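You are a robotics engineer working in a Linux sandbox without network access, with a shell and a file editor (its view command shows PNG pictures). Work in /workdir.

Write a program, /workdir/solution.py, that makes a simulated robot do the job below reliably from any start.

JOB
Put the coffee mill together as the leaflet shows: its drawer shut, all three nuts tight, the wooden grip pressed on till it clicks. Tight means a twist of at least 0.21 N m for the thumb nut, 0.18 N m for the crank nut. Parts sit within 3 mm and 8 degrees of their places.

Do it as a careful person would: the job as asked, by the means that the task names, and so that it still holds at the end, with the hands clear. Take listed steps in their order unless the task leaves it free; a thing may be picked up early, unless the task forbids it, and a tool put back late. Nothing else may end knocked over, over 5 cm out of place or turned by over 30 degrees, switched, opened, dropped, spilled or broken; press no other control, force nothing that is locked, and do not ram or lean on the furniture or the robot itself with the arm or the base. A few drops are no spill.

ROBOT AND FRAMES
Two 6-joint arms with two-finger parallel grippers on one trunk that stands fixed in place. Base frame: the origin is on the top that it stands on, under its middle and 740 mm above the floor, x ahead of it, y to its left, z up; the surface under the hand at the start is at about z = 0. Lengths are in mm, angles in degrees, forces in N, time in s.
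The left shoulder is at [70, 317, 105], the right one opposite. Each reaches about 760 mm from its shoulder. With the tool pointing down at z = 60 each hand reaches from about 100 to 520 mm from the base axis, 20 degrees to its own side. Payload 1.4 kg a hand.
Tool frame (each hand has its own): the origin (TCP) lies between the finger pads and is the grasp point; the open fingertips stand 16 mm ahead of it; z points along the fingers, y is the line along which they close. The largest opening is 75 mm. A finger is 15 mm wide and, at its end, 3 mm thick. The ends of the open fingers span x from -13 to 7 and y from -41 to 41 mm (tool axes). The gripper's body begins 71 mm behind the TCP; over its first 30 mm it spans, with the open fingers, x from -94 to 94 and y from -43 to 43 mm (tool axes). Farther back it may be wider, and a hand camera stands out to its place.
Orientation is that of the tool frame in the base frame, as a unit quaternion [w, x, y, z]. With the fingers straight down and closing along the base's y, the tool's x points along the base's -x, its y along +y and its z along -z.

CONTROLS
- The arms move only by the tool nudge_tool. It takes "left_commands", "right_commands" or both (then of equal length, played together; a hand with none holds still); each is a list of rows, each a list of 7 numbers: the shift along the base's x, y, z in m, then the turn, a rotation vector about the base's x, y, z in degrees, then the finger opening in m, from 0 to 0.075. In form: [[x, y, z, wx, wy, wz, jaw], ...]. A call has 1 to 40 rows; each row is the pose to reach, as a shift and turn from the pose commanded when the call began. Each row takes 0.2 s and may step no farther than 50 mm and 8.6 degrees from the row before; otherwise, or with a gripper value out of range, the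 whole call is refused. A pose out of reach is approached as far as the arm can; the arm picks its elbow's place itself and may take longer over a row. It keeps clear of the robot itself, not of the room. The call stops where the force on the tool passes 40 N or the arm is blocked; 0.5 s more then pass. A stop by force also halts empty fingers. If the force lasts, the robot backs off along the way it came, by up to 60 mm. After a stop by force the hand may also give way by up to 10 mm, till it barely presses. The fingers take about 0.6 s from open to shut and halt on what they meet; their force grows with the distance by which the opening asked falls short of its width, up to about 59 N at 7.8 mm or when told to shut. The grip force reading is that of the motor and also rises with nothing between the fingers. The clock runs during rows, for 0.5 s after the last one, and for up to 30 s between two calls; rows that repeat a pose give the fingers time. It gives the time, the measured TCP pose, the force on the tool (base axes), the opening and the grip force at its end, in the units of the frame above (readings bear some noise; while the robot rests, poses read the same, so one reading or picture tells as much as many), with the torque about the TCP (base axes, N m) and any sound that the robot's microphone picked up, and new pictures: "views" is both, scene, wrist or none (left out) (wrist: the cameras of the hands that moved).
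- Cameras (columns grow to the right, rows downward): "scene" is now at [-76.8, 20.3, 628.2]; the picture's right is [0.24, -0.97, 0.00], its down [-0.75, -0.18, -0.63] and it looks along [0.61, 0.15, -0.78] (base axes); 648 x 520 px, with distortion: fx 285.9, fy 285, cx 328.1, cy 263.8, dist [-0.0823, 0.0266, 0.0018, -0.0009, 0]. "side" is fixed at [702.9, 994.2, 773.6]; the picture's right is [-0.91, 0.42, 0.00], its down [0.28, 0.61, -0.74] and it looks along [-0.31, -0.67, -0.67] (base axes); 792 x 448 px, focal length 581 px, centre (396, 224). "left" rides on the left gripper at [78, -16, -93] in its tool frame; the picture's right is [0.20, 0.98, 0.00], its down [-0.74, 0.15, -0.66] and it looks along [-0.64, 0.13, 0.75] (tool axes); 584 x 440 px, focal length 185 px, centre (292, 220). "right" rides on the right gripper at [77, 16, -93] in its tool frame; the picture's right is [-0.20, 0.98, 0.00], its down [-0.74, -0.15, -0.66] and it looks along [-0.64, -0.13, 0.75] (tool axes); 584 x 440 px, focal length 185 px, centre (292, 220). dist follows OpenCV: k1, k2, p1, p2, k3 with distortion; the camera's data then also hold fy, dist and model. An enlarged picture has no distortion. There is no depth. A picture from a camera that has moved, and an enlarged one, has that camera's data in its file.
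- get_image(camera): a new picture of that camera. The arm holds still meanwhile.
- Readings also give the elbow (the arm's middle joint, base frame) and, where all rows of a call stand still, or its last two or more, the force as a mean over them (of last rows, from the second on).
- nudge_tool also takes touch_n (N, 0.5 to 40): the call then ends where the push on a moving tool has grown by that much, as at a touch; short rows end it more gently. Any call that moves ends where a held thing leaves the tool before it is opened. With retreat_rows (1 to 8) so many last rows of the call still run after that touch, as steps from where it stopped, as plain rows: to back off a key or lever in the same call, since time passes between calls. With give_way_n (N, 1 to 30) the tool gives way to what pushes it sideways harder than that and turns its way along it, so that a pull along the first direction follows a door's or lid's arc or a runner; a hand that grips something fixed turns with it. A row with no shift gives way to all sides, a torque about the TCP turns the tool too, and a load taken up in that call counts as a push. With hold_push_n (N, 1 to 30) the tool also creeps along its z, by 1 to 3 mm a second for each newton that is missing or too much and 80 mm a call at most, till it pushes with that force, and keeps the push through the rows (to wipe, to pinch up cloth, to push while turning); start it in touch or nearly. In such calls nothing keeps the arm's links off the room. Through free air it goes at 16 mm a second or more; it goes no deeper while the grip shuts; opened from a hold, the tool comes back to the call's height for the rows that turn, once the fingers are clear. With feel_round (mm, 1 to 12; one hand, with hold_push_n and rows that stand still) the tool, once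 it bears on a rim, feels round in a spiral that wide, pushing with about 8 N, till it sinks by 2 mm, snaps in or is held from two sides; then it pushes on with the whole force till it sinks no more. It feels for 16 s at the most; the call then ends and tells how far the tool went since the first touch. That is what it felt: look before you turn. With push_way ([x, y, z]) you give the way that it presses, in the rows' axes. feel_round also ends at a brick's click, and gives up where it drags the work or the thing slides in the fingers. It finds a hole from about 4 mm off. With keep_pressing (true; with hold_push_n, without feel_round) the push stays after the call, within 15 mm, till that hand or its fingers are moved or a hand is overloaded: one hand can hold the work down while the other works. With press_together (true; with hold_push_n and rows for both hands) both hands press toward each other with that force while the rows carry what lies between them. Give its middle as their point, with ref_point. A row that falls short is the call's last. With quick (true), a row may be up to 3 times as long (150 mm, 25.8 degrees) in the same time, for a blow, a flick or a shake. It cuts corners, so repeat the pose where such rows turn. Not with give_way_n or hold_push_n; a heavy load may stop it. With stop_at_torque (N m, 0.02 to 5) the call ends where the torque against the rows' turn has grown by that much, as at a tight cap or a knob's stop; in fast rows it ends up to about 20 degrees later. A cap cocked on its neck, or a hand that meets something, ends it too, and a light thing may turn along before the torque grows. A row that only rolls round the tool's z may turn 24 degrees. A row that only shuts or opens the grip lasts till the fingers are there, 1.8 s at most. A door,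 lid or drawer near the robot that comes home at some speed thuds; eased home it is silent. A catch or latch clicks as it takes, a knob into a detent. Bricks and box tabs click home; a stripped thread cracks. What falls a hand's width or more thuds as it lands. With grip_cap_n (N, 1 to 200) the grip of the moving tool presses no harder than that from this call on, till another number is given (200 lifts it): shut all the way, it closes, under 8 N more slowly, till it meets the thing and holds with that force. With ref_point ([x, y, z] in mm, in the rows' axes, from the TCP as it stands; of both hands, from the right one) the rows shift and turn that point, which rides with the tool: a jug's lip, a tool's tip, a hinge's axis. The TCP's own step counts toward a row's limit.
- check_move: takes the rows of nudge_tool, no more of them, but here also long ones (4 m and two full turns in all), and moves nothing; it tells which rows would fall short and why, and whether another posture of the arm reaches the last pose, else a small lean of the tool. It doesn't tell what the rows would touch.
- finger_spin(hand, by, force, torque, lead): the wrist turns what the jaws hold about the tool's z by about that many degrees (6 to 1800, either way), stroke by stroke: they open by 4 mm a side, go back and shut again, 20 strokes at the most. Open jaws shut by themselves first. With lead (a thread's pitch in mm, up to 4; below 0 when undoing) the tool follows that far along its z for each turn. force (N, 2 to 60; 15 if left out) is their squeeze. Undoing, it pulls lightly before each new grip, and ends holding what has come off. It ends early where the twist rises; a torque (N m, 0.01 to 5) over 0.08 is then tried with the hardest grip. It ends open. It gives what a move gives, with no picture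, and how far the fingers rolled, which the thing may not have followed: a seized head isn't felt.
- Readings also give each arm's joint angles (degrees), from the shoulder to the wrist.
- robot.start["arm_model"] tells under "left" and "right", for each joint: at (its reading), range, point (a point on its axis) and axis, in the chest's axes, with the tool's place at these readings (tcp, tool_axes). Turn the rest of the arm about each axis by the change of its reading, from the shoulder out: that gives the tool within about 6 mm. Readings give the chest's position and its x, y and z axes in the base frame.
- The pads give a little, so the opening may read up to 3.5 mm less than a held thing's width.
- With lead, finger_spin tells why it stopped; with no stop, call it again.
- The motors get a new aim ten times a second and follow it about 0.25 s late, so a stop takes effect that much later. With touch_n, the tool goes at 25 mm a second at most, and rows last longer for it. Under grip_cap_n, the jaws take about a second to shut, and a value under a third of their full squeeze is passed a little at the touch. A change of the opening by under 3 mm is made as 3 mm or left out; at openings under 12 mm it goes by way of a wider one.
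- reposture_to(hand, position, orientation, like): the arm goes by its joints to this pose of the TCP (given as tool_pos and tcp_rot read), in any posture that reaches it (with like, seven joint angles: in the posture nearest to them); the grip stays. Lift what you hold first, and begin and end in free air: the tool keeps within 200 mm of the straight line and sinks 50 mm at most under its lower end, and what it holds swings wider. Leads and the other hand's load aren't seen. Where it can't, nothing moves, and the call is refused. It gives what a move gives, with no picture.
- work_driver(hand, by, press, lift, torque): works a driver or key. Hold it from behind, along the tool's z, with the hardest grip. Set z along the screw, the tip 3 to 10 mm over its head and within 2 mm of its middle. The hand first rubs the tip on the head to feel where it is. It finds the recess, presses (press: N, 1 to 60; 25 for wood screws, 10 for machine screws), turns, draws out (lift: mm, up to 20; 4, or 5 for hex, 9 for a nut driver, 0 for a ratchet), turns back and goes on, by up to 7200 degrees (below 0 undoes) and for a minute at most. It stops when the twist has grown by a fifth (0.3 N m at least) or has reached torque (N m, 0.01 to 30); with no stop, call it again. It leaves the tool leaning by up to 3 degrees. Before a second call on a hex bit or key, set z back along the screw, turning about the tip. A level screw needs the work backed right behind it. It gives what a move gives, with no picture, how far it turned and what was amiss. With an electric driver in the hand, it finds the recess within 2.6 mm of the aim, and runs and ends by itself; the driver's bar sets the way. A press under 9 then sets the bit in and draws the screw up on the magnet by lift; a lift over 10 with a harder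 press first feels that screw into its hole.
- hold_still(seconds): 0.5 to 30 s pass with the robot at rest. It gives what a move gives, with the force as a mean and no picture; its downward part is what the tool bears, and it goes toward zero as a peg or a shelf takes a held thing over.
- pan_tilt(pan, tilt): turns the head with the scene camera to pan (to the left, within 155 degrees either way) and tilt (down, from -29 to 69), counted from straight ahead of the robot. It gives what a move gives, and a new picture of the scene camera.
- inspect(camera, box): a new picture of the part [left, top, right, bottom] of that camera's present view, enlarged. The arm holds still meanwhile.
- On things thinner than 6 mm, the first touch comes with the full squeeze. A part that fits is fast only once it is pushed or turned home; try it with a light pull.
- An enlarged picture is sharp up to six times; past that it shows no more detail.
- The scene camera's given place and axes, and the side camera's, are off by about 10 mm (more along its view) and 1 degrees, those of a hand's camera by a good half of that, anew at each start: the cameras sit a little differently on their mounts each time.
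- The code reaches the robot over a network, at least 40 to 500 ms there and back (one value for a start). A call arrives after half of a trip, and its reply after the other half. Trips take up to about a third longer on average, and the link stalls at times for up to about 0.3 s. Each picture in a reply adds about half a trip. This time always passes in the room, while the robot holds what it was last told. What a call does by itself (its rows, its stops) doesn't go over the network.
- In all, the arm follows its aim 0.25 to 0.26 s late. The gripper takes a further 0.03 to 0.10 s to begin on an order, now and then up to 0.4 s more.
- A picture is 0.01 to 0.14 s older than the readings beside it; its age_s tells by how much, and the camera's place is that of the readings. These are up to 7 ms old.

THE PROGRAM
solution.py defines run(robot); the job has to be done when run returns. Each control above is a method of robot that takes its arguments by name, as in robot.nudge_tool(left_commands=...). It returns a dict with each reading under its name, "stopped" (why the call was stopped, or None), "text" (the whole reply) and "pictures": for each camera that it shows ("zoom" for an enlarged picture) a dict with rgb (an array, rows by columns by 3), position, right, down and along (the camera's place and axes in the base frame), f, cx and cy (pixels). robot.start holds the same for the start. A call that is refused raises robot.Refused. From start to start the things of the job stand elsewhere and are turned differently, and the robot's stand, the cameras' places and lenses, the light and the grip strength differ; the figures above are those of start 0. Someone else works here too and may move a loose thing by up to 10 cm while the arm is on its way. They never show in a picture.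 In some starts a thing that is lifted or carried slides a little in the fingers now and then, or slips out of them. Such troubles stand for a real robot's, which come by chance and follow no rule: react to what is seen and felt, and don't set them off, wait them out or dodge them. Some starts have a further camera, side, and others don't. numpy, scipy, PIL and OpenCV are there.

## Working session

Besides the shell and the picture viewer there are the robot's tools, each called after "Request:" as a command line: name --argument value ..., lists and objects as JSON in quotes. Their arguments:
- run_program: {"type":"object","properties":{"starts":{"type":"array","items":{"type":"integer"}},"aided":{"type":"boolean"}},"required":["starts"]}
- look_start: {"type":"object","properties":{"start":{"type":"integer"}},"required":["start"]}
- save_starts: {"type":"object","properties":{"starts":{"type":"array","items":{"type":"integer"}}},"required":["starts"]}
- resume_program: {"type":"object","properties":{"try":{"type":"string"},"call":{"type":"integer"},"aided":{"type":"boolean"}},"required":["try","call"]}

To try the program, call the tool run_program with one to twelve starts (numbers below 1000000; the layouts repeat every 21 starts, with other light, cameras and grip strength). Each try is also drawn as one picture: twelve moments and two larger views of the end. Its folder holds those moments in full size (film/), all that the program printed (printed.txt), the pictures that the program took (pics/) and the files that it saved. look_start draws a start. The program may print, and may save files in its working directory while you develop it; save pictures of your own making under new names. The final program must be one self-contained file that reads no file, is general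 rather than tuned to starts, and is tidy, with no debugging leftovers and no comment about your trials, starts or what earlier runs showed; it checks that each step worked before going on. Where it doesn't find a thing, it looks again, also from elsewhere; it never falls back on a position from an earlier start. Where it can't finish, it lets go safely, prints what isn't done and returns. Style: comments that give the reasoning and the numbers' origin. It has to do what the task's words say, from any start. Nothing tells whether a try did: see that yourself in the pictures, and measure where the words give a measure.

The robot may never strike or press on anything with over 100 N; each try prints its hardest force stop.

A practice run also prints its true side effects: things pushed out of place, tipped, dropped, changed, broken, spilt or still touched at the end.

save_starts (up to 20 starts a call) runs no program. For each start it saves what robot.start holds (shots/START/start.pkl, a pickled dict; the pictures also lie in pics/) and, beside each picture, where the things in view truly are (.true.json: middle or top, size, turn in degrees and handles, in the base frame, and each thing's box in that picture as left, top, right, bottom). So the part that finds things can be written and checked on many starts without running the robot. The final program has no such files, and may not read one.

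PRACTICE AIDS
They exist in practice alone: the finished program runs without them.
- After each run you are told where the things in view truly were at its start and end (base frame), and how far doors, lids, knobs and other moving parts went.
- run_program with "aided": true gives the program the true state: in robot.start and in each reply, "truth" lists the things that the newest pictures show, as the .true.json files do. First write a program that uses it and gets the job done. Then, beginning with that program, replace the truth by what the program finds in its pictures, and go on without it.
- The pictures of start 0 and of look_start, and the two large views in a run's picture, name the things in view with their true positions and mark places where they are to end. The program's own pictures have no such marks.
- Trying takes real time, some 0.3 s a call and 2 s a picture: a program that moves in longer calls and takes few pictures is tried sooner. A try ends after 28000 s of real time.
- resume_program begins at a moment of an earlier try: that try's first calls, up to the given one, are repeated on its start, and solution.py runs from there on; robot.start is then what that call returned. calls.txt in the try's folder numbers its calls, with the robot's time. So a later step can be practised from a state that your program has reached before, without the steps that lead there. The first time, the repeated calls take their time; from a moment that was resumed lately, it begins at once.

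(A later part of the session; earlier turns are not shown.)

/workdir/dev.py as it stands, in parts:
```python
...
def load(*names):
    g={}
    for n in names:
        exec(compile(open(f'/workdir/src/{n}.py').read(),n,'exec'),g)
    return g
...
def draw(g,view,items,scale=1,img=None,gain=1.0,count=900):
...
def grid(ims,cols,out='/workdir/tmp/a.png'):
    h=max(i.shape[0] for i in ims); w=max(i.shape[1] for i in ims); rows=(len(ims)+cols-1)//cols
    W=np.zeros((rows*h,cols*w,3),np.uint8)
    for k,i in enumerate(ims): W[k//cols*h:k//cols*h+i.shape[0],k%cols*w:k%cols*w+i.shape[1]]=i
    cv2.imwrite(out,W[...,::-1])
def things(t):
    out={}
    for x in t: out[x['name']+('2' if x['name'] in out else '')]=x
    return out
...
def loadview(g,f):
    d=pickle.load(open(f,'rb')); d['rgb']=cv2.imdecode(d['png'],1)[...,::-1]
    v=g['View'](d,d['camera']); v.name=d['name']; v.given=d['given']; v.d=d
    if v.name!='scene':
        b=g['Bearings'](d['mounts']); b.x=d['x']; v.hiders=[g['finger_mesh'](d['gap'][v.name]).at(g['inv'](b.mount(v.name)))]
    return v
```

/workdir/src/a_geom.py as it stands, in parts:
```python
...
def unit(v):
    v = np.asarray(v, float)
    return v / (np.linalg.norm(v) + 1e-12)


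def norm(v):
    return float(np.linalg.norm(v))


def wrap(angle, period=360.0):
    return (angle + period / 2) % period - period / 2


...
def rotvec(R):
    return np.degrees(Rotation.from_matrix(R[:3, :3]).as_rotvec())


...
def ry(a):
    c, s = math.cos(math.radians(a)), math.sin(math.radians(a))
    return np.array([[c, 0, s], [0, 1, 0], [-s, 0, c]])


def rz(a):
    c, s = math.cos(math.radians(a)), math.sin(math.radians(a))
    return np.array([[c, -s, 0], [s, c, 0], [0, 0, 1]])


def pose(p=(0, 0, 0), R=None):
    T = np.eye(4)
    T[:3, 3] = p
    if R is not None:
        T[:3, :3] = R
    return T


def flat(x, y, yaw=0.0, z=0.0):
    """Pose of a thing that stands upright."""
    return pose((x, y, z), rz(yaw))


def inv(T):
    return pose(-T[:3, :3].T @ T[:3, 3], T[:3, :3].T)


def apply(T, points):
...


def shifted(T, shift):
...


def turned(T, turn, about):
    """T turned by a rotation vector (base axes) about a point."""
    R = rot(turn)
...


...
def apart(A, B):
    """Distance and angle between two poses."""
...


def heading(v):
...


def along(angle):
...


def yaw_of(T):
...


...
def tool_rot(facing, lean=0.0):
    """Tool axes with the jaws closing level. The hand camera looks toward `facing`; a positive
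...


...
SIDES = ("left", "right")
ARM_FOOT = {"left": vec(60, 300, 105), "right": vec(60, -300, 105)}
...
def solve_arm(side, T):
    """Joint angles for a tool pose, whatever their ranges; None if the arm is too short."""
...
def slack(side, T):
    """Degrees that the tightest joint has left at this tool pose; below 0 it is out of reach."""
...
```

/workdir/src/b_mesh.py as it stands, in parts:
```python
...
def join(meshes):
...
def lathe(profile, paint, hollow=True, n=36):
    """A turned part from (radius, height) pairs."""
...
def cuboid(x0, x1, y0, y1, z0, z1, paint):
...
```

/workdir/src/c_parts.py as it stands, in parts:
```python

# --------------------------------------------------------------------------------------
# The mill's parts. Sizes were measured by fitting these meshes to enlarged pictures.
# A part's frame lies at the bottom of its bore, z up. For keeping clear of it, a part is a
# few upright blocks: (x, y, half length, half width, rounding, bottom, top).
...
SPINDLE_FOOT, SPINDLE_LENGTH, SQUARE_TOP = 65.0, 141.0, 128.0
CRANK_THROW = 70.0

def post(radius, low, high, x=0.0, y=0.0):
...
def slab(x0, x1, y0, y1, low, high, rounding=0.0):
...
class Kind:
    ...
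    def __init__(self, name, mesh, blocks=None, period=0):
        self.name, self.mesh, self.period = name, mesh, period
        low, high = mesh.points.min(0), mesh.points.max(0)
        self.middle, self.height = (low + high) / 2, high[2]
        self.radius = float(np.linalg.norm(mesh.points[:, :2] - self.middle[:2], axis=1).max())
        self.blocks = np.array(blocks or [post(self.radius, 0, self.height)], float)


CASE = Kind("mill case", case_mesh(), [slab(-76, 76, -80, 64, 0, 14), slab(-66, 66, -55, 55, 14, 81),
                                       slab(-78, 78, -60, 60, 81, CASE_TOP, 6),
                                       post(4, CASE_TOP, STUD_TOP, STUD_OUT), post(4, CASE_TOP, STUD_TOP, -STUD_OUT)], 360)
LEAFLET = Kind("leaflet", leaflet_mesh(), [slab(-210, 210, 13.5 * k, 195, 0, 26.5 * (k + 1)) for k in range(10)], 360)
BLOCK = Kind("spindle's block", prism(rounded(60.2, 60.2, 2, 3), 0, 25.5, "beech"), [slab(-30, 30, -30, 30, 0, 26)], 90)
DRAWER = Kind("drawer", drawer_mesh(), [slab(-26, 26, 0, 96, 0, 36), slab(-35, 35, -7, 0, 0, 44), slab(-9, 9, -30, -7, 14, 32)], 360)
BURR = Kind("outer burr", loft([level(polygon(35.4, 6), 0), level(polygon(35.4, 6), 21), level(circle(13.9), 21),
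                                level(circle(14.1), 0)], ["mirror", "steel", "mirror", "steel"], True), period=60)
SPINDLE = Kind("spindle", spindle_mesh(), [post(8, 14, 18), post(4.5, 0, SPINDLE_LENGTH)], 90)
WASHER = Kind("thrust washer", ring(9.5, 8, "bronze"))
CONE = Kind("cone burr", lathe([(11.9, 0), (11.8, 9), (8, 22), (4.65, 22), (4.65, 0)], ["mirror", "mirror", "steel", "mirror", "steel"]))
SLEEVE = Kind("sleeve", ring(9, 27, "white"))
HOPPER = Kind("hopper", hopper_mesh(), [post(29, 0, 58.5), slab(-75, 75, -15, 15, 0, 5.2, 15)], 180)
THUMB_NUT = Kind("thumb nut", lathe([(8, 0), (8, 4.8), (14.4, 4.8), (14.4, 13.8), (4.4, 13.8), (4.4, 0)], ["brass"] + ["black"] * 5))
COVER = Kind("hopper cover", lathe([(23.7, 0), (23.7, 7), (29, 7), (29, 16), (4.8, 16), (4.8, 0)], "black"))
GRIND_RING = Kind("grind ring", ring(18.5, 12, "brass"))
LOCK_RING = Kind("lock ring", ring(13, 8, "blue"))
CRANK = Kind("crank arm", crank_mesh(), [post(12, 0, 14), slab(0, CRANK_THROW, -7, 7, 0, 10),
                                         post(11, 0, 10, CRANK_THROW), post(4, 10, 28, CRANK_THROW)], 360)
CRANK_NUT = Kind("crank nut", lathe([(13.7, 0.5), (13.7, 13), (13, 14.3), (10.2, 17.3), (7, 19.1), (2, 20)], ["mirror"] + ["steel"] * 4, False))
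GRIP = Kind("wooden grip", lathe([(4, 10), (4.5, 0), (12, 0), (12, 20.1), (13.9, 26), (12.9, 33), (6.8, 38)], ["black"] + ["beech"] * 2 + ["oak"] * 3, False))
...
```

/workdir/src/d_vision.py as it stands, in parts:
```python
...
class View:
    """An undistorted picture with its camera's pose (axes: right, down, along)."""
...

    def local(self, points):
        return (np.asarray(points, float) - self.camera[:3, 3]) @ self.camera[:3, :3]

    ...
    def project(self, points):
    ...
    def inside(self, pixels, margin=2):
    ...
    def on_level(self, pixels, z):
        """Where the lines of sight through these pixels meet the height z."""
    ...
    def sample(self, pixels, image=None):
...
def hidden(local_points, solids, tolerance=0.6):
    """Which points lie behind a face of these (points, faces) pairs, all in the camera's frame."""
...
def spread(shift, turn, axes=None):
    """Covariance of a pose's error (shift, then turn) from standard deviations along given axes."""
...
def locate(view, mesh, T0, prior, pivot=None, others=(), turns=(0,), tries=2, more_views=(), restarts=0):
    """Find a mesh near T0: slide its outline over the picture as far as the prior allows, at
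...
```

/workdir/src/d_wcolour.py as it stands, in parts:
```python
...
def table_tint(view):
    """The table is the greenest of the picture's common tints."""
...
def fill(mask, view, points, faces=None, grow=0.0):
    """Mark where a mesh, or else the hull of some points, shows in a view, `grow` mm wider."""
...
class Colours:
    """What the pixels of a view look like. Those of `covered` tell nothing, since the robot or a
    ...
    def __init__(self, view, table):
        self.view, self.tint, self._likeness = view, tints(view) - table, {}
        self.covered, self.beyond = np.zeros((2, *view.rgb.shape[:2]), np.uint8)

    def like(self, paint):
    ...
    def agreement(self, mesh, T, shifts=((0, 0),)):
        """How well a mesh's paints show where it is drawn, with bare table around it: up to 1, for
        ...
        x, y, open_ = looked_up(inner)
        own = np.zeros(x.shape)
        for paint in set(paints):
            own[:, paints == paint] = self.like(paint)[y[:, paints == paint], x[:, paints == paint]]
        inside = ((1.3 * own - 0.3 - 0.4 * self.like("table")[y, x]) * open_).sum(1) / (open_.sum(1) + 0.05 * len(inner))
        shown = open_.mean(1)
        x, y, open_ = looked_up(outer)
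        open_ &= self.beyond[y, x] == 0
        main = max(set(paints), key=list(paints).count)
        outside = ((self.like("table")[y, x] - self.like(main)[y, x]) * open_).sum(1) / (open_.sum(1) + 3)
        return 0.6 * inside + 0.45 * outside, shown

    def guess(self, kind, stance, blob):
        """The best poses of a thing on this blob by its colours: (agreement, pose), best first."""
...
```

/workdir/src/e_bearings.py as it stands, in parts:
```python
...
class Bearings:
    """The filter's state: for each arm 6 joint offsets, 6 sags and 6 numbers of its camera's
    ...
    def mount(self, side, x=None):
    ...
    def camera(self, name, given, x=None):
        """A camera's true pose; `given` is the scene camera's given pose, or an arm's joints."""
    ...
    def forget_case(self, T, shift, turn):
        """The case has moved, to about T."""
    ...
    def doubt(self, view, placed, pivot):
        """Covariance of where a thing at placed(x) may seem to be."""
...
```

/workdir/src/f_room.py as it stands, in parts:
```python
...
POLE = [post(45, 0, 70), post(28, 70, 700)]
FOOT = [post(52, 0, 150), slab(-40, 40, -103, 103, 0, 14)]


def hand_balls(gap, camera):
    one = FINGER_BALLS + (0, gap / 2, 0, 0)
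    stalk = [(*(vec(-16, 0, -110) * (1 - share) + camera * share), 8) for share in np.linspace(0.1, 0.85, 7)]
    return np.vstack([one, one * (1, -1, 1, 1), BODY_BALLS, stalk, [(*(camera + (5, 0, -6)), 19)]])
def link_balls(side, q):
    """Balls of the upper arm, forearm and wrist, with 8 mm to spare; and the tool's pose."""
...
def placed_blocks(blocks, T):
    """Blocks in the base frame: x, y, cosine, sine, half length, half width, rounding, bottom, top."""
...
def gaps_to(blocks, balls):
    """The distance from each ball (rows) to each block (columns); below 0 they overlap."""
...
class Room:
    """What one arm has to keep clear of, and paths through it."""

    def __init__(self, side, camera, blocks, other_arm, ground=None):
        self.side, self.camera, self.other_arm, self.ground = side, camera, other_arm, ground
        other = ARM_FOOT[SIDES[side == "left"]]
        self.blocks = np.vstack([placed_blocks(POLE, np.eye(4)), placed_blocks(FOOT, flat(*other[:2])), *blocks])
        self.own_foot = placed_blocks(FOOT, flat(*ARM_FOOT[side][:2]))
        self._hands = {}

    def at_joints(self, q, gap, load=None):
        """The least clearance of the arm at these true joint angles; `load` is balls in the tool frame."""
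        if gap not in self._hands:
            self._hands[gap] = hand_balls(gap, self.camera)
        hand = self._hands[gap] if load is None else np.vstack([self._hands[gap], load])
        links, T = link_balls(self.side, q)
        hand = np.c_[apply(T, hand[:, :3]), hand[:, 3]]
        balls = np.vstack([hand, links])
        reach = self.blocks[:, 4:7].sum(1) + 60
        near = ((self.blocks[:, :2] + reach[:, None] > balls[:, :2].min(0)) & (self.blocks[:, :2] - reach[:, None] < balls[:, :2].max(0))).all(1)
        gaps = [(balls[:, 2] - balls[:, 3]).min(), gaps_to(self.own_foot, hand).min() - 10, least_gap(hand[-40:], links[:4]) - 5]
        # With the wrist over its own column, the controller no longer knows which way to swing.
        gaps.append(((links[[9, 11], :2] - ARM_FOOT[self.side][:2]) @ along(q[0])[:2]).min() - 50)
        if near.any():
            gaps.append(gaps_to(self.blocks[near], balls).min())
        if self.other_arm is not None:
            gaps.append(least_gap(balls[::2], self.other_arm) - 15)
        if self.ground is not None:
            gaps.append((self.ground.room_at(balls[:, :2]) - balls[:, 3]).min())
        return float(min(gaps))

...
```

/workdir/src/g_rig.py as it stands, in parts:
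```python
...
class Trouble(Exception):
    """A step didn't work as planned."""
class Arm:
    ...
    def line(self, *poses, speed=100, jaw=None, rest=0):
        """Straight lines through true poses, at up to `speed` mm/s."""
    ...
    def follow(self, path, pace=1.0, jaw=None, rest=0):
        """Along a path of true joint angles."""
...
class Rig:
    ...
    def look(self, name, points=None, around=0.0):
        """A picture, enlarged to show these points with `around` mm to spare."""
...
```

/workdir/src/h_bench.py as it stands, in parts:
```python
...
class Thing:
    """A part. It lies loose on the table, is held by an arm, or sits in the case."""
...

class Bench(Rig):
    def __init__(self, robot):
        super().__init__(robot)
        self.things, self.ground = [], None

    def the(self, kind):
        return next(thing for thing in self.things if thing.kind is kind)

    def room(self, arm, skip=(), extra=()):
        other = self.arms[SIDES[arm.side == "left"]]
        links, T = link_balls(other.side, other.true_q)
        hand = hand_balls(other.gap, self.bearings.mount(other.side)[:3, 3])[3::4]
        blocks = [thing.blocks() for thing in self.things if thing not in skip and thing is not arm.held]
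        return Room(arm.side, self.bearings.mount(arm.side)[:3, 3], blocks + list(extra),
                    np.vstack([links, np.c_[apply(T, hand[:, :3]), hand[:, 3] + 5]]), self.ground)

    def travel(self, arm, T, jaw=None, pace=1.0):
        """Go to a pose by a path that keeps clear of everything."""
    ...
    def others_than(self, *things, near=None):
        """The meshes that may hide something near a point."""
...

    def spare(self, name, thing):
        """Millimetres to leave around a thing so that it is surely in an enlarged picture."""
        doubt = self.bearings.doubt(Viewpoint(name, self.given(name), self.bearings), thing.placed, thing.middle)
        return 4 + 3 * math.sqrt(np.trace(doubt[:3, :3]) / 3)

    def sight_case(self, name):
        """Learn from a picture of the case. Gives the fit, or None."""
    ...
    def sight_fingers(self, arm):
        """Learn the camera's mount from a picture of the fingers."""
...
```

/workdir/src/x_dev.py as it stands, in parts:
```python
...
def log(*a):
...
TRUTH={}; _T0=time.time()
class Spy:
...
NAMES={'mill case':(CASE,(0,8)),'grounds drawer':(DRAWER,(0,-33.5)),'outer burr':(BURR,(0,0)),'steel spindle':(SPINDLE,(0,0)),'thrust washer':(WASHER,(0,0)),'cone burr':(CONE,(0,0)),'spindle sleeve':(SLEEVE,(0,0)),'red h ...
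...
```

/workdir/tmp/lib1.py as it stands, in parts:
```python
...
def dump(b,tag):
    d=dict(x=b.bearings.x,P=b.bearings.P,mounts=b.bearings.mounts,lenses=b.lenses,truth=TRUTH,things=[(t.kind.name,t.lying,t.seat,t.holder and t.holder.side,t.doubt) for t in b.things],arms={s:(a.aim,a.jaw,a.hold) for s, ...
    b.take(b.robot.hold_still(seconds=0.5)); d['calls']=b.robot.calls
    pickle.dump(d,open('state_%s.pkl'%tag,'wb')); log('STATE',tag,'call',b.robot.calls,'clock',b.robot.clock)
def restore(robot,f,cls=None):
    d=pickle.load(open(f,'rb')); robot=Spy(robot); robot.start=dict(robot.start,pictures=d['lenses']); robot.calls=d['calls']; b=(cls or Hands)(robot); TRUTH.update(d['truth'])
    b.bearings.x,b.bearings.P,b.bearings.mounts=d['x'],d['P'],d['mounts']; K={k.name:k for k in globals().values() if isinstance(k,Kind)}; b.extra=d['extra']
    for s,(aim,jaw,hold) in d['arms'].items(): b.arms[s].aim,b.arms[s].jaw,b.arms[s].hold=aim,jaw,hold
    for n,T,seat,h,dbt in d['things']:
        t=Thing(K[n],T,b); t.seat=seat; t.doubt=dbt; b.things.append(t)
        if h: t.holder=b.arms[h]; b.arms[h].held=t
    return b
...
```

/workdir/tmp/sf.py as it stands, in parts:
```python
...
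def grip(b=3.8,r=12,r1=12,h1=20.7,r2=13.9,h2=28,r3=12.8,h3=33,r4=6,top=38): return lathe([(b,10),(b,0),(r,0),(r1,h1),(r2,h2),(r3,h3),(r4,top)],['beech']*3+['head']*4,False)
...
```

```bash
cd /workdir && cat > src/i_survey.py <<'E'


# --------------------------------------------------------------------------------------
# Finding the things.
# --------------------------------------------------------------------------------------

WANTED = (LEAFLET, CASE, BLOCK, DRAWER, HOPPER, CRANK, COVER, BURR, GRIND_RING, GRIP, THUMB_NUT, THUMB_NUT,
          CRANK_NUT, LOCK_RING, CONE, SLEEVE, WASHER)


def parked(side, azimuth):
    """Drawn back and up, over everything but the leaflet."""
    return pose(ARM_FOOT[side] * (1, 1, 0) + 190 * along(azimuth) + 270 * Z, tool_rot(azimuth, 45))


class Survey(Bench):
    def __init__(self, robot):
        super().__init__(robot)
        self.table = None           # the table's outline, as far as it has been seen
        self.refuted = []           # (kind, place) of finds that a closer look didn't bear out

    def missing(self):
        kinds = list(WANTED)
        for thing in self.things:
            if thing.kind in kinds:
                kinds.remove(thing.kind)
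        return kinds

    def surroundings(self):
        """The wall behind the leaflet, and a ceiling over whatever hasn't been found yet."""
        blocks = []
        missing = [kind for kind in self.missing() if kind is not LEAFLET]
        if missing:
            tallest = max(SPINDLE_IN_BLOCK + SPINDLE_LENGTH if kind is BLOCK else kind.height for kind in missing)
            blocks.append(placed_blocks([slab(-2000, 2000, -2000, 2000, 0, tallest)], np.eye(4)))
        if LEAFLET not in self.missing():
            T = self.the(LEAFLET).T
            edge = max(((self.table - T[:2, 3]) @ T[:2, 1]).max(), LEAFLET.blocks[0, 1] * 2)
            blocks.append(placed_blocks([slab(-2000, 2000, edge, edge + 500, 0, 2000)], T))
        return blocks

    def on_table(self, points):
        """How far inside the table's outline these points lie."""
        sides = np.roll(self.table, -1, 0) - self.table
        inward = np.c_[-sides[:, 1], sides[:, 0]] / np.linalg.norm(sides, axis=1, keepdims=True)
        return ((np.atleast_2d(points)[:, None, :2] - self.table) * inward).sum(2).min(1)

    def trace_table(self, colours):
        rim = colours.view.on_level(colours.table_hull, 0)[:, :2]
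        rim = np.vstack([rim] + ([] if self.table is None else [self.table]))
        self.table = cv2.convexHull(np.clip(rim, -2000, 2000).astype(np.float32))[:, 0].astype(float)

    def park(self, *arms):
        """Out of the scene camera's way: straight ahead, or as near to that as the room allows."""
        for arm in arms or self.arms.values():
            room = self.room(arm)
            poses = [parked(arm.side, azimuth) for azimuth in (5, 15, -10, 30, -25, 45)]
            T = max(poses, key=lambda T: min(room.at(T, 75), 35))
            if apart(T, arm.T)[0] > 15:
                self.travel(arm, T)

    def identify(self, colours, blob, kinds, toppled=False):
        """Which of these kinds shows on this blob, by its colours and then by its edges. Gives the thing or None."""
        view, guesses = colours.view, []
        depth = view.local(view.on_level(blob.mean(0), 0))[2]
        for kind in set(kinds):
            # A quarter of its smallest side's area has to show in its main paint.
            shown = colours.like(kind.paint)[blob[:, 1], blob[:, 0]].sum() * (depth / view.f) ** 2
            if shown > 0.25 * kind.paint_area:
                for stance in kind.stances[:None if toppled else 1]:
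                    guesses += [(score, kind, T) for score, T in colours.guess(kind, stance, blob)[:3] if score > 0.25]
        guesses.sort(key=lambda guess: -guess[0])
        best, found = 1.05, None
        for score, kind, T in guesses[:6]:
            if score < guesses[0][0] - 0.25 or any(k is kind and norm(p - T[:3, 3]) < 12 for k, p in self.refuted):
                continue
            thing = Thing(kind, T, self)
            slide = 1.5 + kind.radius / 15
            prior = self.bearings.doubt(view, thing.placed, thing.middle) * 0.25 + spread((slide, slide, 0.3), (0.2, 0.2, 6))
            fit = locate(view, kind.mesh, T, prior, thing.middle, self.others_than(near=thing.middle), tries=2)
            score, shown = colours.agreement(kind.mesh, fit.T)
            self.note(kind, fit, score, shown)
            if fit.cover > 0.35 and score[0] > 0.4 and shown[0] > 0.5 and fit.cover + score[0] > best:
                thing.lying = on_the_table(view, kind, fit.T, T)
                best, found = fit.cover + score[0], thing
        return found

    def note(self, *a):
        pass

    def adopt(self, thing):
        self.things.append(thing)
        if thing.kind is CASE:
            self.bearings.forget_case(thing.lying, 20, 3)
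        if thing.kind is BLOCK and not any(other.kind is SPINDLE for other in self.things):
            self.things.append(Thing(SPINDLE, shifted(thing.T, SPINDLE_IN_BLOCK * Z), self))

    def search(self, name, kinds=WANTED, toppled=False):
        """Look for the missing ones of these kinds with a camera. Gives the wide picture's colours."""
        wide = self.colours(self.look(name))
        if name == "scene":
            self.trace_table(wide)
        # The two large things are clear enough as they are.
        for kind in (LEAFLET, CASE):
            for blob in wide.blobs(5000) if kind in kinds else ():
                thing = kind in self.missing() and self.identify(wide, blob, [kind])
                if thing:
                    self.adopt(thing)
                    self.cover(wide, thing)
        tried = []
        while True:
            wanted = [kind for kind in self.missing() if kind in kinds and kind not in (LEAFLET, CASE)]
            blobs = [(blob, wide.view.on_level(blob.mean(0), 0)) for blob in wide.blobs()] if wanted else []
            blobs = [(blob, p) for blob, p in blobs if all(norm(p - before) > 12 for before in tried)
                     and min(norm(p - foot) for foot in ARM_FOOT.values()) < 900 and norm(p - wide.view.camera[:3, 3]) < wide.view.f * 4.5
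                     and any(wide.like(kind.paint)[blob[:, 1], blob[:, 0]].max() > 0.3 for kind in wanted)]
            if not blobs or len(tried) > 40:
                return wide
            blob, p = blobs[0]
            tried.append(p)
            close = self.colours(self.look(name, wide.view.on_level(blob, 10), 25))
            for blob in close.blobs():
                # What touches the picture's edge gets a picture of its own.
                mine = close.view.inside(blob, 3).all() or norm(close.view.on_level(blob.mean(0), 0) - p) < 40
                while mine and len(blob) > 30:
                    thing = self.identify(close, blob, [kind for kind in wanted if kind in self.missing()], toppled)
                    if not thing:
                        break
                    self.adopt(thing)
                    self.cover(wide, thing)
                    self.cover(close, thing)
                    blob = blob[close.covered[blob[:, 1], blob[:, 0]] == 0]

    def viewpoints(self, arm, target, distances):
        """Tool poses from which the hand camera sees a point above its fingers, nearest first."""
        room, eye = self.room(arm), self.bearings.mount(arm.side)[:3, 3]
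        bearing = heading(target - ARM_FOOT[arm.side])
        for distance in distances:
            found = []
            for swing, down, skew in itertools.product((0, -35, 35, -70, 70), (30, 42, 54, 66, 78), (0, -25, 25)):
                R = tool_rot(bearing + swing + skew, 80 - down)
                T = pose(target - distance * rz(bearing + swing) @ ry(down)[:, 0] - R @ eye, R)
                if slack(arm.side, T) > 5 and room.at(T, 75) > 22:
                    sight = View.bare(T @ self.bearings.mount(arm.side))
                    others = [(sight.local(apply(P, mesh.points)), mesh.faces) for mesh, P in self.others_than(near=(target + T[:3, 3]) / 2, within=300)]
                    if not hidden(sight.local([target]), others)[0]:
                        found.append(T)
            if found:
                yield found

    def calibrate(self, arm, count=5):
        """Sight the case from postures as unlike each other as may be."""
        target = apply(self.the(CASE).T, (0, 0, 92))
        rings = self.viewpoints(arm, target, (210, 270, 340, 420, 510, 610, 720))
        poses = [T for ring_ in itertools.islice(rings, 2) for T in ring_]
        joints = np.array([solve_arm(arm.side, T) for T in poses]).reshape(-1, 6) * (1, 1, 1, 1, 1, 0.6)
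        done, unlike = 0, -np.abs(joints - np.median(joints, 0)).sum(1) if poses else []
        for attempt in range(min(len(poses), count + 4)):
            k = int(np.argmax(unlike))
            distances = np.linalg.norm(joints - joints[k], axis=1)
            unlike = np.minimum(unlike, distances) if attempt else distances
            try:
                self.travel(arm, poses[k])
            except Trouble:
                continue
            done += self.sight_case(arm.side) is not None
            if done == count:
                break
        if done < 2:
            raise Trouble(f"the {arm.side} hand's camera can't make out the case")

    def find_all(self, toppled=False):
        """Search till nothing is missing: with the scene camera, then with the hands behind whatever hid the table from it."""
        ticks = np.arange(-900, 900, 25.0)
        cells = np.array([(x, y, 8) for x in ticks for y in ticks])
        reach = np.min([np.linalg.norm(cells - foot, axis=1) for foot in ARM_FOOT.values()], 0)
        cells = cells[(reach < 800) & (reach > 90) & (self.on_table(cells) > 10)]
        blocks = np.vstack([thing.blocks() for thing in self.things] + self.room(self.arms["left"]).blocks[:2, None].tolist())
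        cells = cells[gaps_to(blocks, np.c_[cells, np.full(len(cells), 8)]).min(1) > 0]
        # The parts were laid out around the case, so the cells near it are the likeliest.
        unseen = np.exp(-np.linalg.norm(cells - self.the(CASE).middle, axis=1) / 250)

        def sweep(name):
            wide = self.search(name, toppled=toppled)
            at = wide.view.project(cells)
            near = wide.view.inside(at) & (wide.view.local(cells)[:, 2] > 20) & (np.linalg.norm(wide.view.local(cells), axis=1) < wide.view.f * 4)
            # A blob that wasn't recognised stays worth another look.
            unseen[near] *= 1 - 0.9 * wide.view.sample(at[near], wide.like("table") * (1 - wide.covered))

        sweep("scene")
        for _ in range(16):
            if not self.missing():
                return
            nearness = np.exp(-(np.linalg.norm(cells[:, None] - cells, axis=2) / 50) ** 2).astype(np.float32)
            k = int(np.argmax(unseen * (nearness @ unseen)))
            unseen *= 1 - 0.6 * nearness[k]
            options = [(norm(T[:3, 3] - cells[k]) + 2 * abs(T[2, 2] + 0.9) * 100, arm, T) for arm in self.arms.values()
                       for T in next(self.viewpoints(arm, cells[k], (260, 340, 430, 530)), [])]
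            if options:
                _, arm, T = min(options, key=lambda option: option[0])
                try:
                    self.travel(arm, T)
                except Trouble:
                    continue
                sweep(arm.side)
                if self.missing():
                    self.park(arm)
                    sweep("scene")
        if self.missing():
            raise Trouble("not found: " + ", ".join(kind.name for kind in self.missing()))

    def survey(self):
        for arm in self.arms.values():
            arm.line(shifted(arm.T, 20 * Z))
            self.travel(arm, parked(arm.side, arm.q[0]), blind=True)
            for jaw in (45, 75):
                arm.grip(jaw)
                self.sight_fingers(arm)
        self.search("scene", (LEAFLET, CASE))
        if LEAFLET in self.missing():
            raise Trouble("the leaflet isn't in sight")
        self.park()
        self.search("scene", (CASE, BLOCK))
        if CASE in self.missing():
            raise Trouble("the case isn't in sight")
        self.sight_case("scene")
        for arm in sorted(self.arms.values(), key=lambda arm: norm(ARM_FOOT[arm.side] - self.the(CASE).middle)):
            self.calibrate(arm)
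            self.park(arm)
        # The scene camera's place is better known now, so what it saw is looked at anew.
        self.sight_case("scene")
        leaflet = self.the(LEAFLET)
        self.things, self.table = [self.the(CASE)], None
        self.search("scene", (LEAFLET,))
        if LEAFLET in self.missing():
            self.things.append(leaflet)
        self.find_all()
E
python3 - <<'E'
s=open('src/d_wcolour.py').read()
s=s.replace('''        self.covered, self.beyond = np.zeros((2, *view.rgb.shape[:2]), np.uint8)
''','''        self.covered, self.beyond = np.zeros(view.rgb.shape[:2], np.uint8), np.ones(view.rgb.shape[:2], np.uint8)
        green = cv2.findNonZero(cv2.morphologyEx((self.like("table") > 0.7).astype(np.uint8), cv2.MORPH_OPEN, np.ones((7, 7))))
        self.table_hull = np.zeros((0, 2), np.int32) if green is None else cv2.convexHull(green)[:, 0]
        if len(self.table_hull):
            cv2.fillConvexPoly(self.beyond, self.table_hull, 0)
''')
s=s.replace('''        main = max(set(paints), key=list(paints).count)
''','''        main = max(sorted(set(paints)), key=list(paints).count)
''')
open('src/d_wcolour.py','w').write(s)
s=open('src/d_vision.py').read()
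s=s.replace('''    def local(self, points):
        return (np.asarray(points, float) - self.camera''','''    def local(self, points):
        return (np.asarray(points, float) - self.camera''')
open('src/d_vision.py','w').write(s)
s=open('src/i_survey.py').read()
s=s.replace('''                    sight = View.bare(T @ self.bearings.mount(arm.side))
                    others = [(sight.local(apply(P, mesh.points)), mesh.faces) for mesh, P in self.others_than(near=(target + T[:3, 3]) / 2, within=300)]
                    if not hidden(sight.local([target]), others)[0]:
                        found.append(T)
''','''                    ray = np.linspace(apply(T, eye), target, 40)[:-3]
                    if gaps_to(room.blocks[:room.solid], np.c_[ray, np.zeros(len(ray))]).min() > 5:
                        found.append(T)
''')
open('src/i_survey.py','w').write(s)

s=open('src/f_room.py').read()
s=s.replace('''    def __init__(self, side, camera, blocks, other_arm, ground=None):
        self.side, self.camera, self.other_arm, self.ground = side, camera, other_arm, ground
        other = ARM_FOOT[SIDES[side == "left"]]
        self.blocks = np.vstack([placed_blocks(POLE, np.eye(4)), placed_blocks(FOOT, flat(*other[:2])), *blocks])
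''','''    def __init__(self, side, camera, blocks, other_arm, limits=()):
        self.side, self.camera, self.other_arm = side, camera, other_arm
        other = ARM_FOOT[SIDES[side == "left"]]
        self.solids = np.vstack([placed_blocks(POLE, np.eye(4)), placed_blocks(FOOT, flat(*other[:2])), *blocks])
        self.blocks = np.vstack([self.solids, *limits])
''')
s=s.replace('''        if self.ground is not None:
            gaps.append((self.ground.room_at(balls[:, :2]) - balls[:, 3]).min())
''','')
open('src/f_room.py','w').write(s)
s=open('src/i_survey.py').read()
s=s.replace("room.blocks[:room.solid]","room.solids").replace('''        blocks = np.vstack([thing.blocks() for thing in self.things] + self.room(self.arms["left"]).blocks[:2, None].tolist())
        cells = cells[gaps_to(blocks, ''','''        cells = cells[gaps_to(self.room(self.arms["left"]).solids, ''')
s=s.replace("self.travel(arm, parked(arm.side, arm.q[0]), blind=True)","arm.follow([arm.true_q, solve_arm(arm.side, parked(arm.side, arm.q[0]))], rest=1)")
open('src/i_survey.py','w').write(s)

s=open('src/h_bench.py').read()
s=s.replace('''        self.things, self.ground = [], None
''','''        self.things, self.table_tints = [], {}

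    def surroundings(self):
        """Blocks to keep out of, besides the things."""
        return []
''')
s=s.replace('''    def room(self, arm, skip=(), extra=()):
        other = self.arms[SIDES[arm.side == "left"]]
        links, T = link_balls(other.side, other.true_q)
        hand = hand_balls(other.gap, self.bearings.mount(other.side)[:3, 3])[3::4]
        blocks = [thing.blocks() for thing in self.things if thing not in skip and thing is not arm.held]
        return Room(arm.side, self.bearings.mount(arm.side)[:3, 3], blocks + list(extra),
                    np.vstack([links, np.c_[apply(T, hand[:, :3]), hand[:, 3] + 5]]), self.ground)
''','''    def arm_balls(self, side, q, gap):
        """A whole arm, more coarsely."""
        links, T = link_balls(side, q)
        hand = hand_balls(gap, self.bearings.mount(side)[:3, 3])[::-3]
        return np.vstack([links, np.c_[apply(T, hand[:, :3]), hand[:, 3] + 5]])

    def room(self, arm, skip=(), extra=()):
        other = self.arms[SIDES[arm.side == "left"]]
        blocks = [thing.blocks() for thing in self.things if thing not in skip and thing is not arm.held]
        return Room(arm.side, self.bearings.mount(arm.side)[:3, 3], blocks + list(extra),
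                    self.arm_balls(other.side, other.true_q, other.gap), self.surroundings())
''')
s=s.replace('''    def spare(self, name, thing):''','''    def colours(self, view, without=()):
        """A view's colours, with the robot and the known things covered."""
        if view.name not in self.table_tints:
            self.table_tints[view.name] = table_tint(view)
        colours = Colours(view, self.table_tints[view.name])
        for side, arm in self.arms.items():
            balls = self.arm_balls(side, arm.true_q, arm.gap)[:12 if side == view.name else None]
            for ball in balls[np.linalg.norm(balls[:, :3] - view.camera[:3, 3], axis=1) > balls[:, 3] + 25]:
                fill(colours.covered, view, ball[:3] + ball[3] * SPHERE)
        for mesh in view.hiders:
            fill(colours.covered, view, apply(view.camera, mesh.points), mesh.faces, 1.5)
        for mesh in FIXTURES:
            fill(colours.covered, view, mesh.points, grow=5)
        for thing in self.things:
            if thing not in without:
                self.cover(colours, thing)
        return colours

    @staticmethod
    def cover(colours, thing):
        mesh = thing.kind.mesh
        if thing.kind is LEAFLET:
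            fill(colours.covered, colours.view, apply(thing.T, np.vstack([mesh.points, [(-210, 195, 0), (210, 195, 0)]])), grow=8)
        else:
            fill(colours.covered, colours.view, apply(thing.T, mesh.points), mesh.faces, 3.5)

    def spare(self, name, thing):''')
s=s.replace('''class Bench(Rig):''','''def on_the_table(view, kind, T, rough):
    """A fitted pose, moved along the line of sight and levelled till it lies as the rough one does."""
    eye, middle, wanted = view.camera[:3, 3], apply(T, kind.middle), apply(rough, kind.middle)
    middle = eye + (middle - eye) * (wanted[2] - eye[2]) / (middle[2] - eye[2])
    return shifted(turned(rough, rotvec(T @ inv(rough))[2] * Z, wanted), middle - wanted)


class Bench(Rig):''')
open('src/h_bench.py','w').write(s)

s=open('src/f_room.py').read()
s=s.replace('''FOOT = [post(52, 0, 150), slab(-40, 40, -103, 103, 0, 14)]
''','''FOOT = [post(52, 0, 150), slab(-40, 40, -103, 103, 0, 14)]
FIXTURES = [lathe([(48, 0), (48, 20), (28, 70)], "black", False, 12), lathe([(26, 0), (26, 600)], "black", False, 12)] + [
    mesh.at(flat(*ARM_FOOT[side][:2])) for side in SIDES
    for mesh in (cuboid(-37, 37, -101, 101, 0, 8, "black"), lathe([(50, 0), (50, 150)], "black", False, 12))]
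SPHERE = np.array([unit(v) for v in itertools.product((-1, 0, 1), repeat=3) if any(v)])
''')
open('src/f_room.py','w').write(s)

s=open('src/c_parts.py').read()
s=s.replace("CRANK_THROW = 70.0","SPINDLE_IN_BLOCK, CRANK_THROW = 10.0, 70.0")
s=s.replace('''        self.blocks = np.array(blocks or [post(self.radius, 0, self.height)], float)
''','''        self.blocks = np.array(blocks or [post(self.radius, 0, self.height)], float)
        # Its main paint, and the area that this shows from above and a little aside.
        facing = np.maximum(mesh.normals @ unit((0.3, -0.3, 1)), 0) * mesh.areas * (mesh.paints != "mirror")
        self.paint_area, self.paint = max((facing[mesh.paints == paint].sum(), str(paint)) for paint in set(mesh.paints))
        self.stances = [np.eye(4)]
''')
s=s.replace('''
# --------------------------------------------------------------------------------------
# The hand, in the tool frame.''','''GRIP.stances = [pose((0, 0, 12), ry(85.5))]

# --------------------------------------------------------------------------------------
# The hand, in the tool frame.''')
open('src/c_parts.py','w').write(s)
E
cat > tmp/s1.py <<'E'
def note(self,kind,fit,score,shown): log('      try v%d'%(self.robot.n-1),kind.name,fit.p,'cover %.2f n%d col %.2f shown %.2f'%(fit.cover,fit.count,score[0],shown[0]))
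Survey.note=note
_adopt=Survey.adopt
def adopt(self,t):
    _adopt(self,t); log('   FOUND',t.kind.name,t.middle,'%.0f'%yaw_of(t.T))
Survey.adopt=adopt
def score_survey(b):
    for t in b.things:
        c=[(norm(apply(t.T,t.kind.middle)[:2]-x['centre'][:2]),n,x) for n,x in TRUTH.items() if n in NAMES and NAMES[n][0] is t.kind]
        if c:
            d,n,x=min(c,key=lambda c:c[0]); log('RES',n,apply(t.T,t.kind.middle)[:2]-x['centre'][:2],'%.0f'%(wrap(yaw_of(t.T)-x['yaw'],t.kind.period) if t.kind.period else 0),'BAD' if d>20 else '')
    log('RES missing',[k.name for k in b.missing()],'clock',b.robot.clock,'cpu',time.process_time(),'pics',b.robot.n)
def run(robot):
    robot=Spy(robot); b=Survey(robot)
    try: b.survey()
    except Trouble as e: log('RES TROUBLE',e)
    score_survey(b); dump(b,'survey')
E
python3 - <<'E'
s=open('tmp/lib1.py').read()
s=s.replace("d=dict(x=b.bearings.x,","d=dict(table=getattr(b,'table',None),tints=b.table_tints,x=b.bearings.x,").replace("b.extra=d['extra']","b.extra=d['extra']; b.table=d.get('table'); b.table_tints=d.get('tints',{})")
open('tmp/lib1.py','w').write(s)
E
cat > tmp/o1.py <<'E'
from dev import *
os.chdir('/tmp'); G={}
exec(''.join(open(f).read() for f in sorted(glob.glob('/workdir/src/[a-w]_*.py'))),G); globals().update(G); os.chdir('/workdir')
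import time
def fake(v):
    b=Survey.__new__(Survey); b.things=[]; b.table_tints={}; b.table=None; b.refuted=[]; b.bearings=Bearings(v.d['mounts']); b.bearings.x=v.d['x'].copy()
    b.arms={s:Arm(s,b) for s in SIDES}; setarms(b,v); return b
def setarms(b,v):
    for s,a in b.arms.items(): a.q=v.d['q'][s]; a.gap=v.d['gap'][s]
if __name__=='__main__':
  Survey.note=lambda self,kind,fit,score,shown: print('      try',kind.name,fit.p,'%.0f'%yaw_of(fit.T),'cover %.2f n%d col %.2f shown %.2f'%(fit.cover,fit.count,score[0],shown[0]))
  ims=[]
  for s in map(int,sys.argv[1:]):
    run=f'runs/027_start{s}'; idx,T,x=pickle.load(open(run+'/idx.pkl','rb')); L=lambda k: loadview(G,f'{run}/v{k:03d}.pkl')
    v=L(idx['first'][0]); b=fake(v); b.look=lambda *a: v; t0=time.time()
    w=b.search('scene',(LEAFLET,CASE)); print(s,time.time()-t0,[k.kind.name for k in b.things],T['mill case']['centre'])
    im=draw(G,v,[(t.kind.mesh,t.T) for t in b.things]); im[w.covered>0]//=2; im[w.beyond>0,2]=200
    for bl in w.blobs(): im[bl[:,1],bl[:,0],0]=255
    ims.append(im)
  grid(ims,3)
E
./py tmp/o1.py 21 23 25 26 28 31
```

```text
      try leaflet [1230.96  445.54   -8.13] -175 cover 0.54 n152 col 0.53 shown 1.00
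      try leaflet [1321.66  458.24  -17.87] -175 cover 0.56 n161 col 0.51 shown 1.00
      try leaflet [720.46 128.93   0.09] 6 cover 0.65 n250 col 0.80 shown 1.00
      try mill case [234.24 433.54  19.61] -99 cover 0.31 n464 col 0.16 shown 0.67
      try mill case [242.98 377.71  -3.5 ] -60 cover 0.52 n435 col 0.75 shown 0.81
      try mill case [234.26 370.34   6.09] 117 cover 0.61 n419 col 0.77 shown 0.93
21 0.5299263000488281 ['leaflet', 'mill case'] [239.0, 362.0, 55.0]
      try leaflet [ 281.68 -420.34   -6.08] -11 cover 0.23 n349 col 0.51 shown 0.84
      try leaflet [ 512.27 -558.02    8.88] -37 cover 0.20 n334 col 0.73 shown 0.83
      try leaflet [ 598.09 -224.59   12.96] 170 cover 0.43 n354 col 0.56 shown 0.33
23 0.2611267566680908 [] [402.0, 71.0, 55.0]
      try leaflet [ 512.52 -212.58   15.13] -172 cover 0.49 n358 col 0.78 shown 0.86
      try leaflet [1131.2  -426.23   -1.53] 143 cover 0.41 n187 col 0.62 shown 1.00
      try leaflet [1106.42 -479.36  -13.78] 130 cover 0.27 n201 col 0.27 shown 1.00
25 0.28359246253967285 ['leaflet'] [394.0, -4.0, 55.0]
      try leaflet [ 658.68 -272.27   11.32] 179 cover 0.73 n356 col 0.61 shown 0.90
      try leaflet [ 631.44 -266.01   13.42] -178 cover 0.54 n371 col 0.67 shown 0.87
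      try leaflet [ 566.36 -379.01    5.07] -33 cover 0.69 n325 col 0.58 shown 0.93
26 0.33602190017700195 ['leaflet'] [495.0, -50.0, 55.0]
      try leaflet [1230.75  287.72  -25.96] 169 cover 0.45 n206 col 0.35 shown 0.44
      try leaflet [1235.39  325.38   -5.42] -179 cover 0.46 n195 col 0.51 shown 0.84
      try leaflet [1280.27  418.12   -7.18] -154 cover 0.35 n184 col 0.55 shown 0.99
      try mill case [401.03 158.64   2.09] -139 cover 0.71 n466 col 0.88 shown 0.97
      try mill case [403.76 157.54  -0.66] 31 cover 0.45 n422 col 0.88 shown 0.92
      try mill case [401.54 158.36   2.06] 42 cover 0.61 n457 col 0.86 shown 0.89
28 0.5460147857666016 ['mill case'] [395.0, 175.0, 55.0]
      try leaflet [1210.14  427.26    9.54] -172 cover 0.56 n130 col 0.46 shown 0.67
      try leaflet [1293.23  441.15    2.89] -172 cover 0.53 n113 col 0.39 shown 0.61
      try leaflet [699.37 140.52 -23.91] -4 cover 0.30 n322 col 0.80 shown 0.84
      try mill case [353.84 225.64   2.04] -150 cover 0.72 n405 col 0.79 shown 1.00
      try mill case [365.32 211.9    2.31] -167 cover 0.40 n409 col 0.66 shown 1.00
      try mill case [353.34 225.76   2.56] 29 cover 0.64 n404 col 0.73 shown 1.00
31 0.6228337287902832 ['mill case'] [331.0, 238.0, 55.0]
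```

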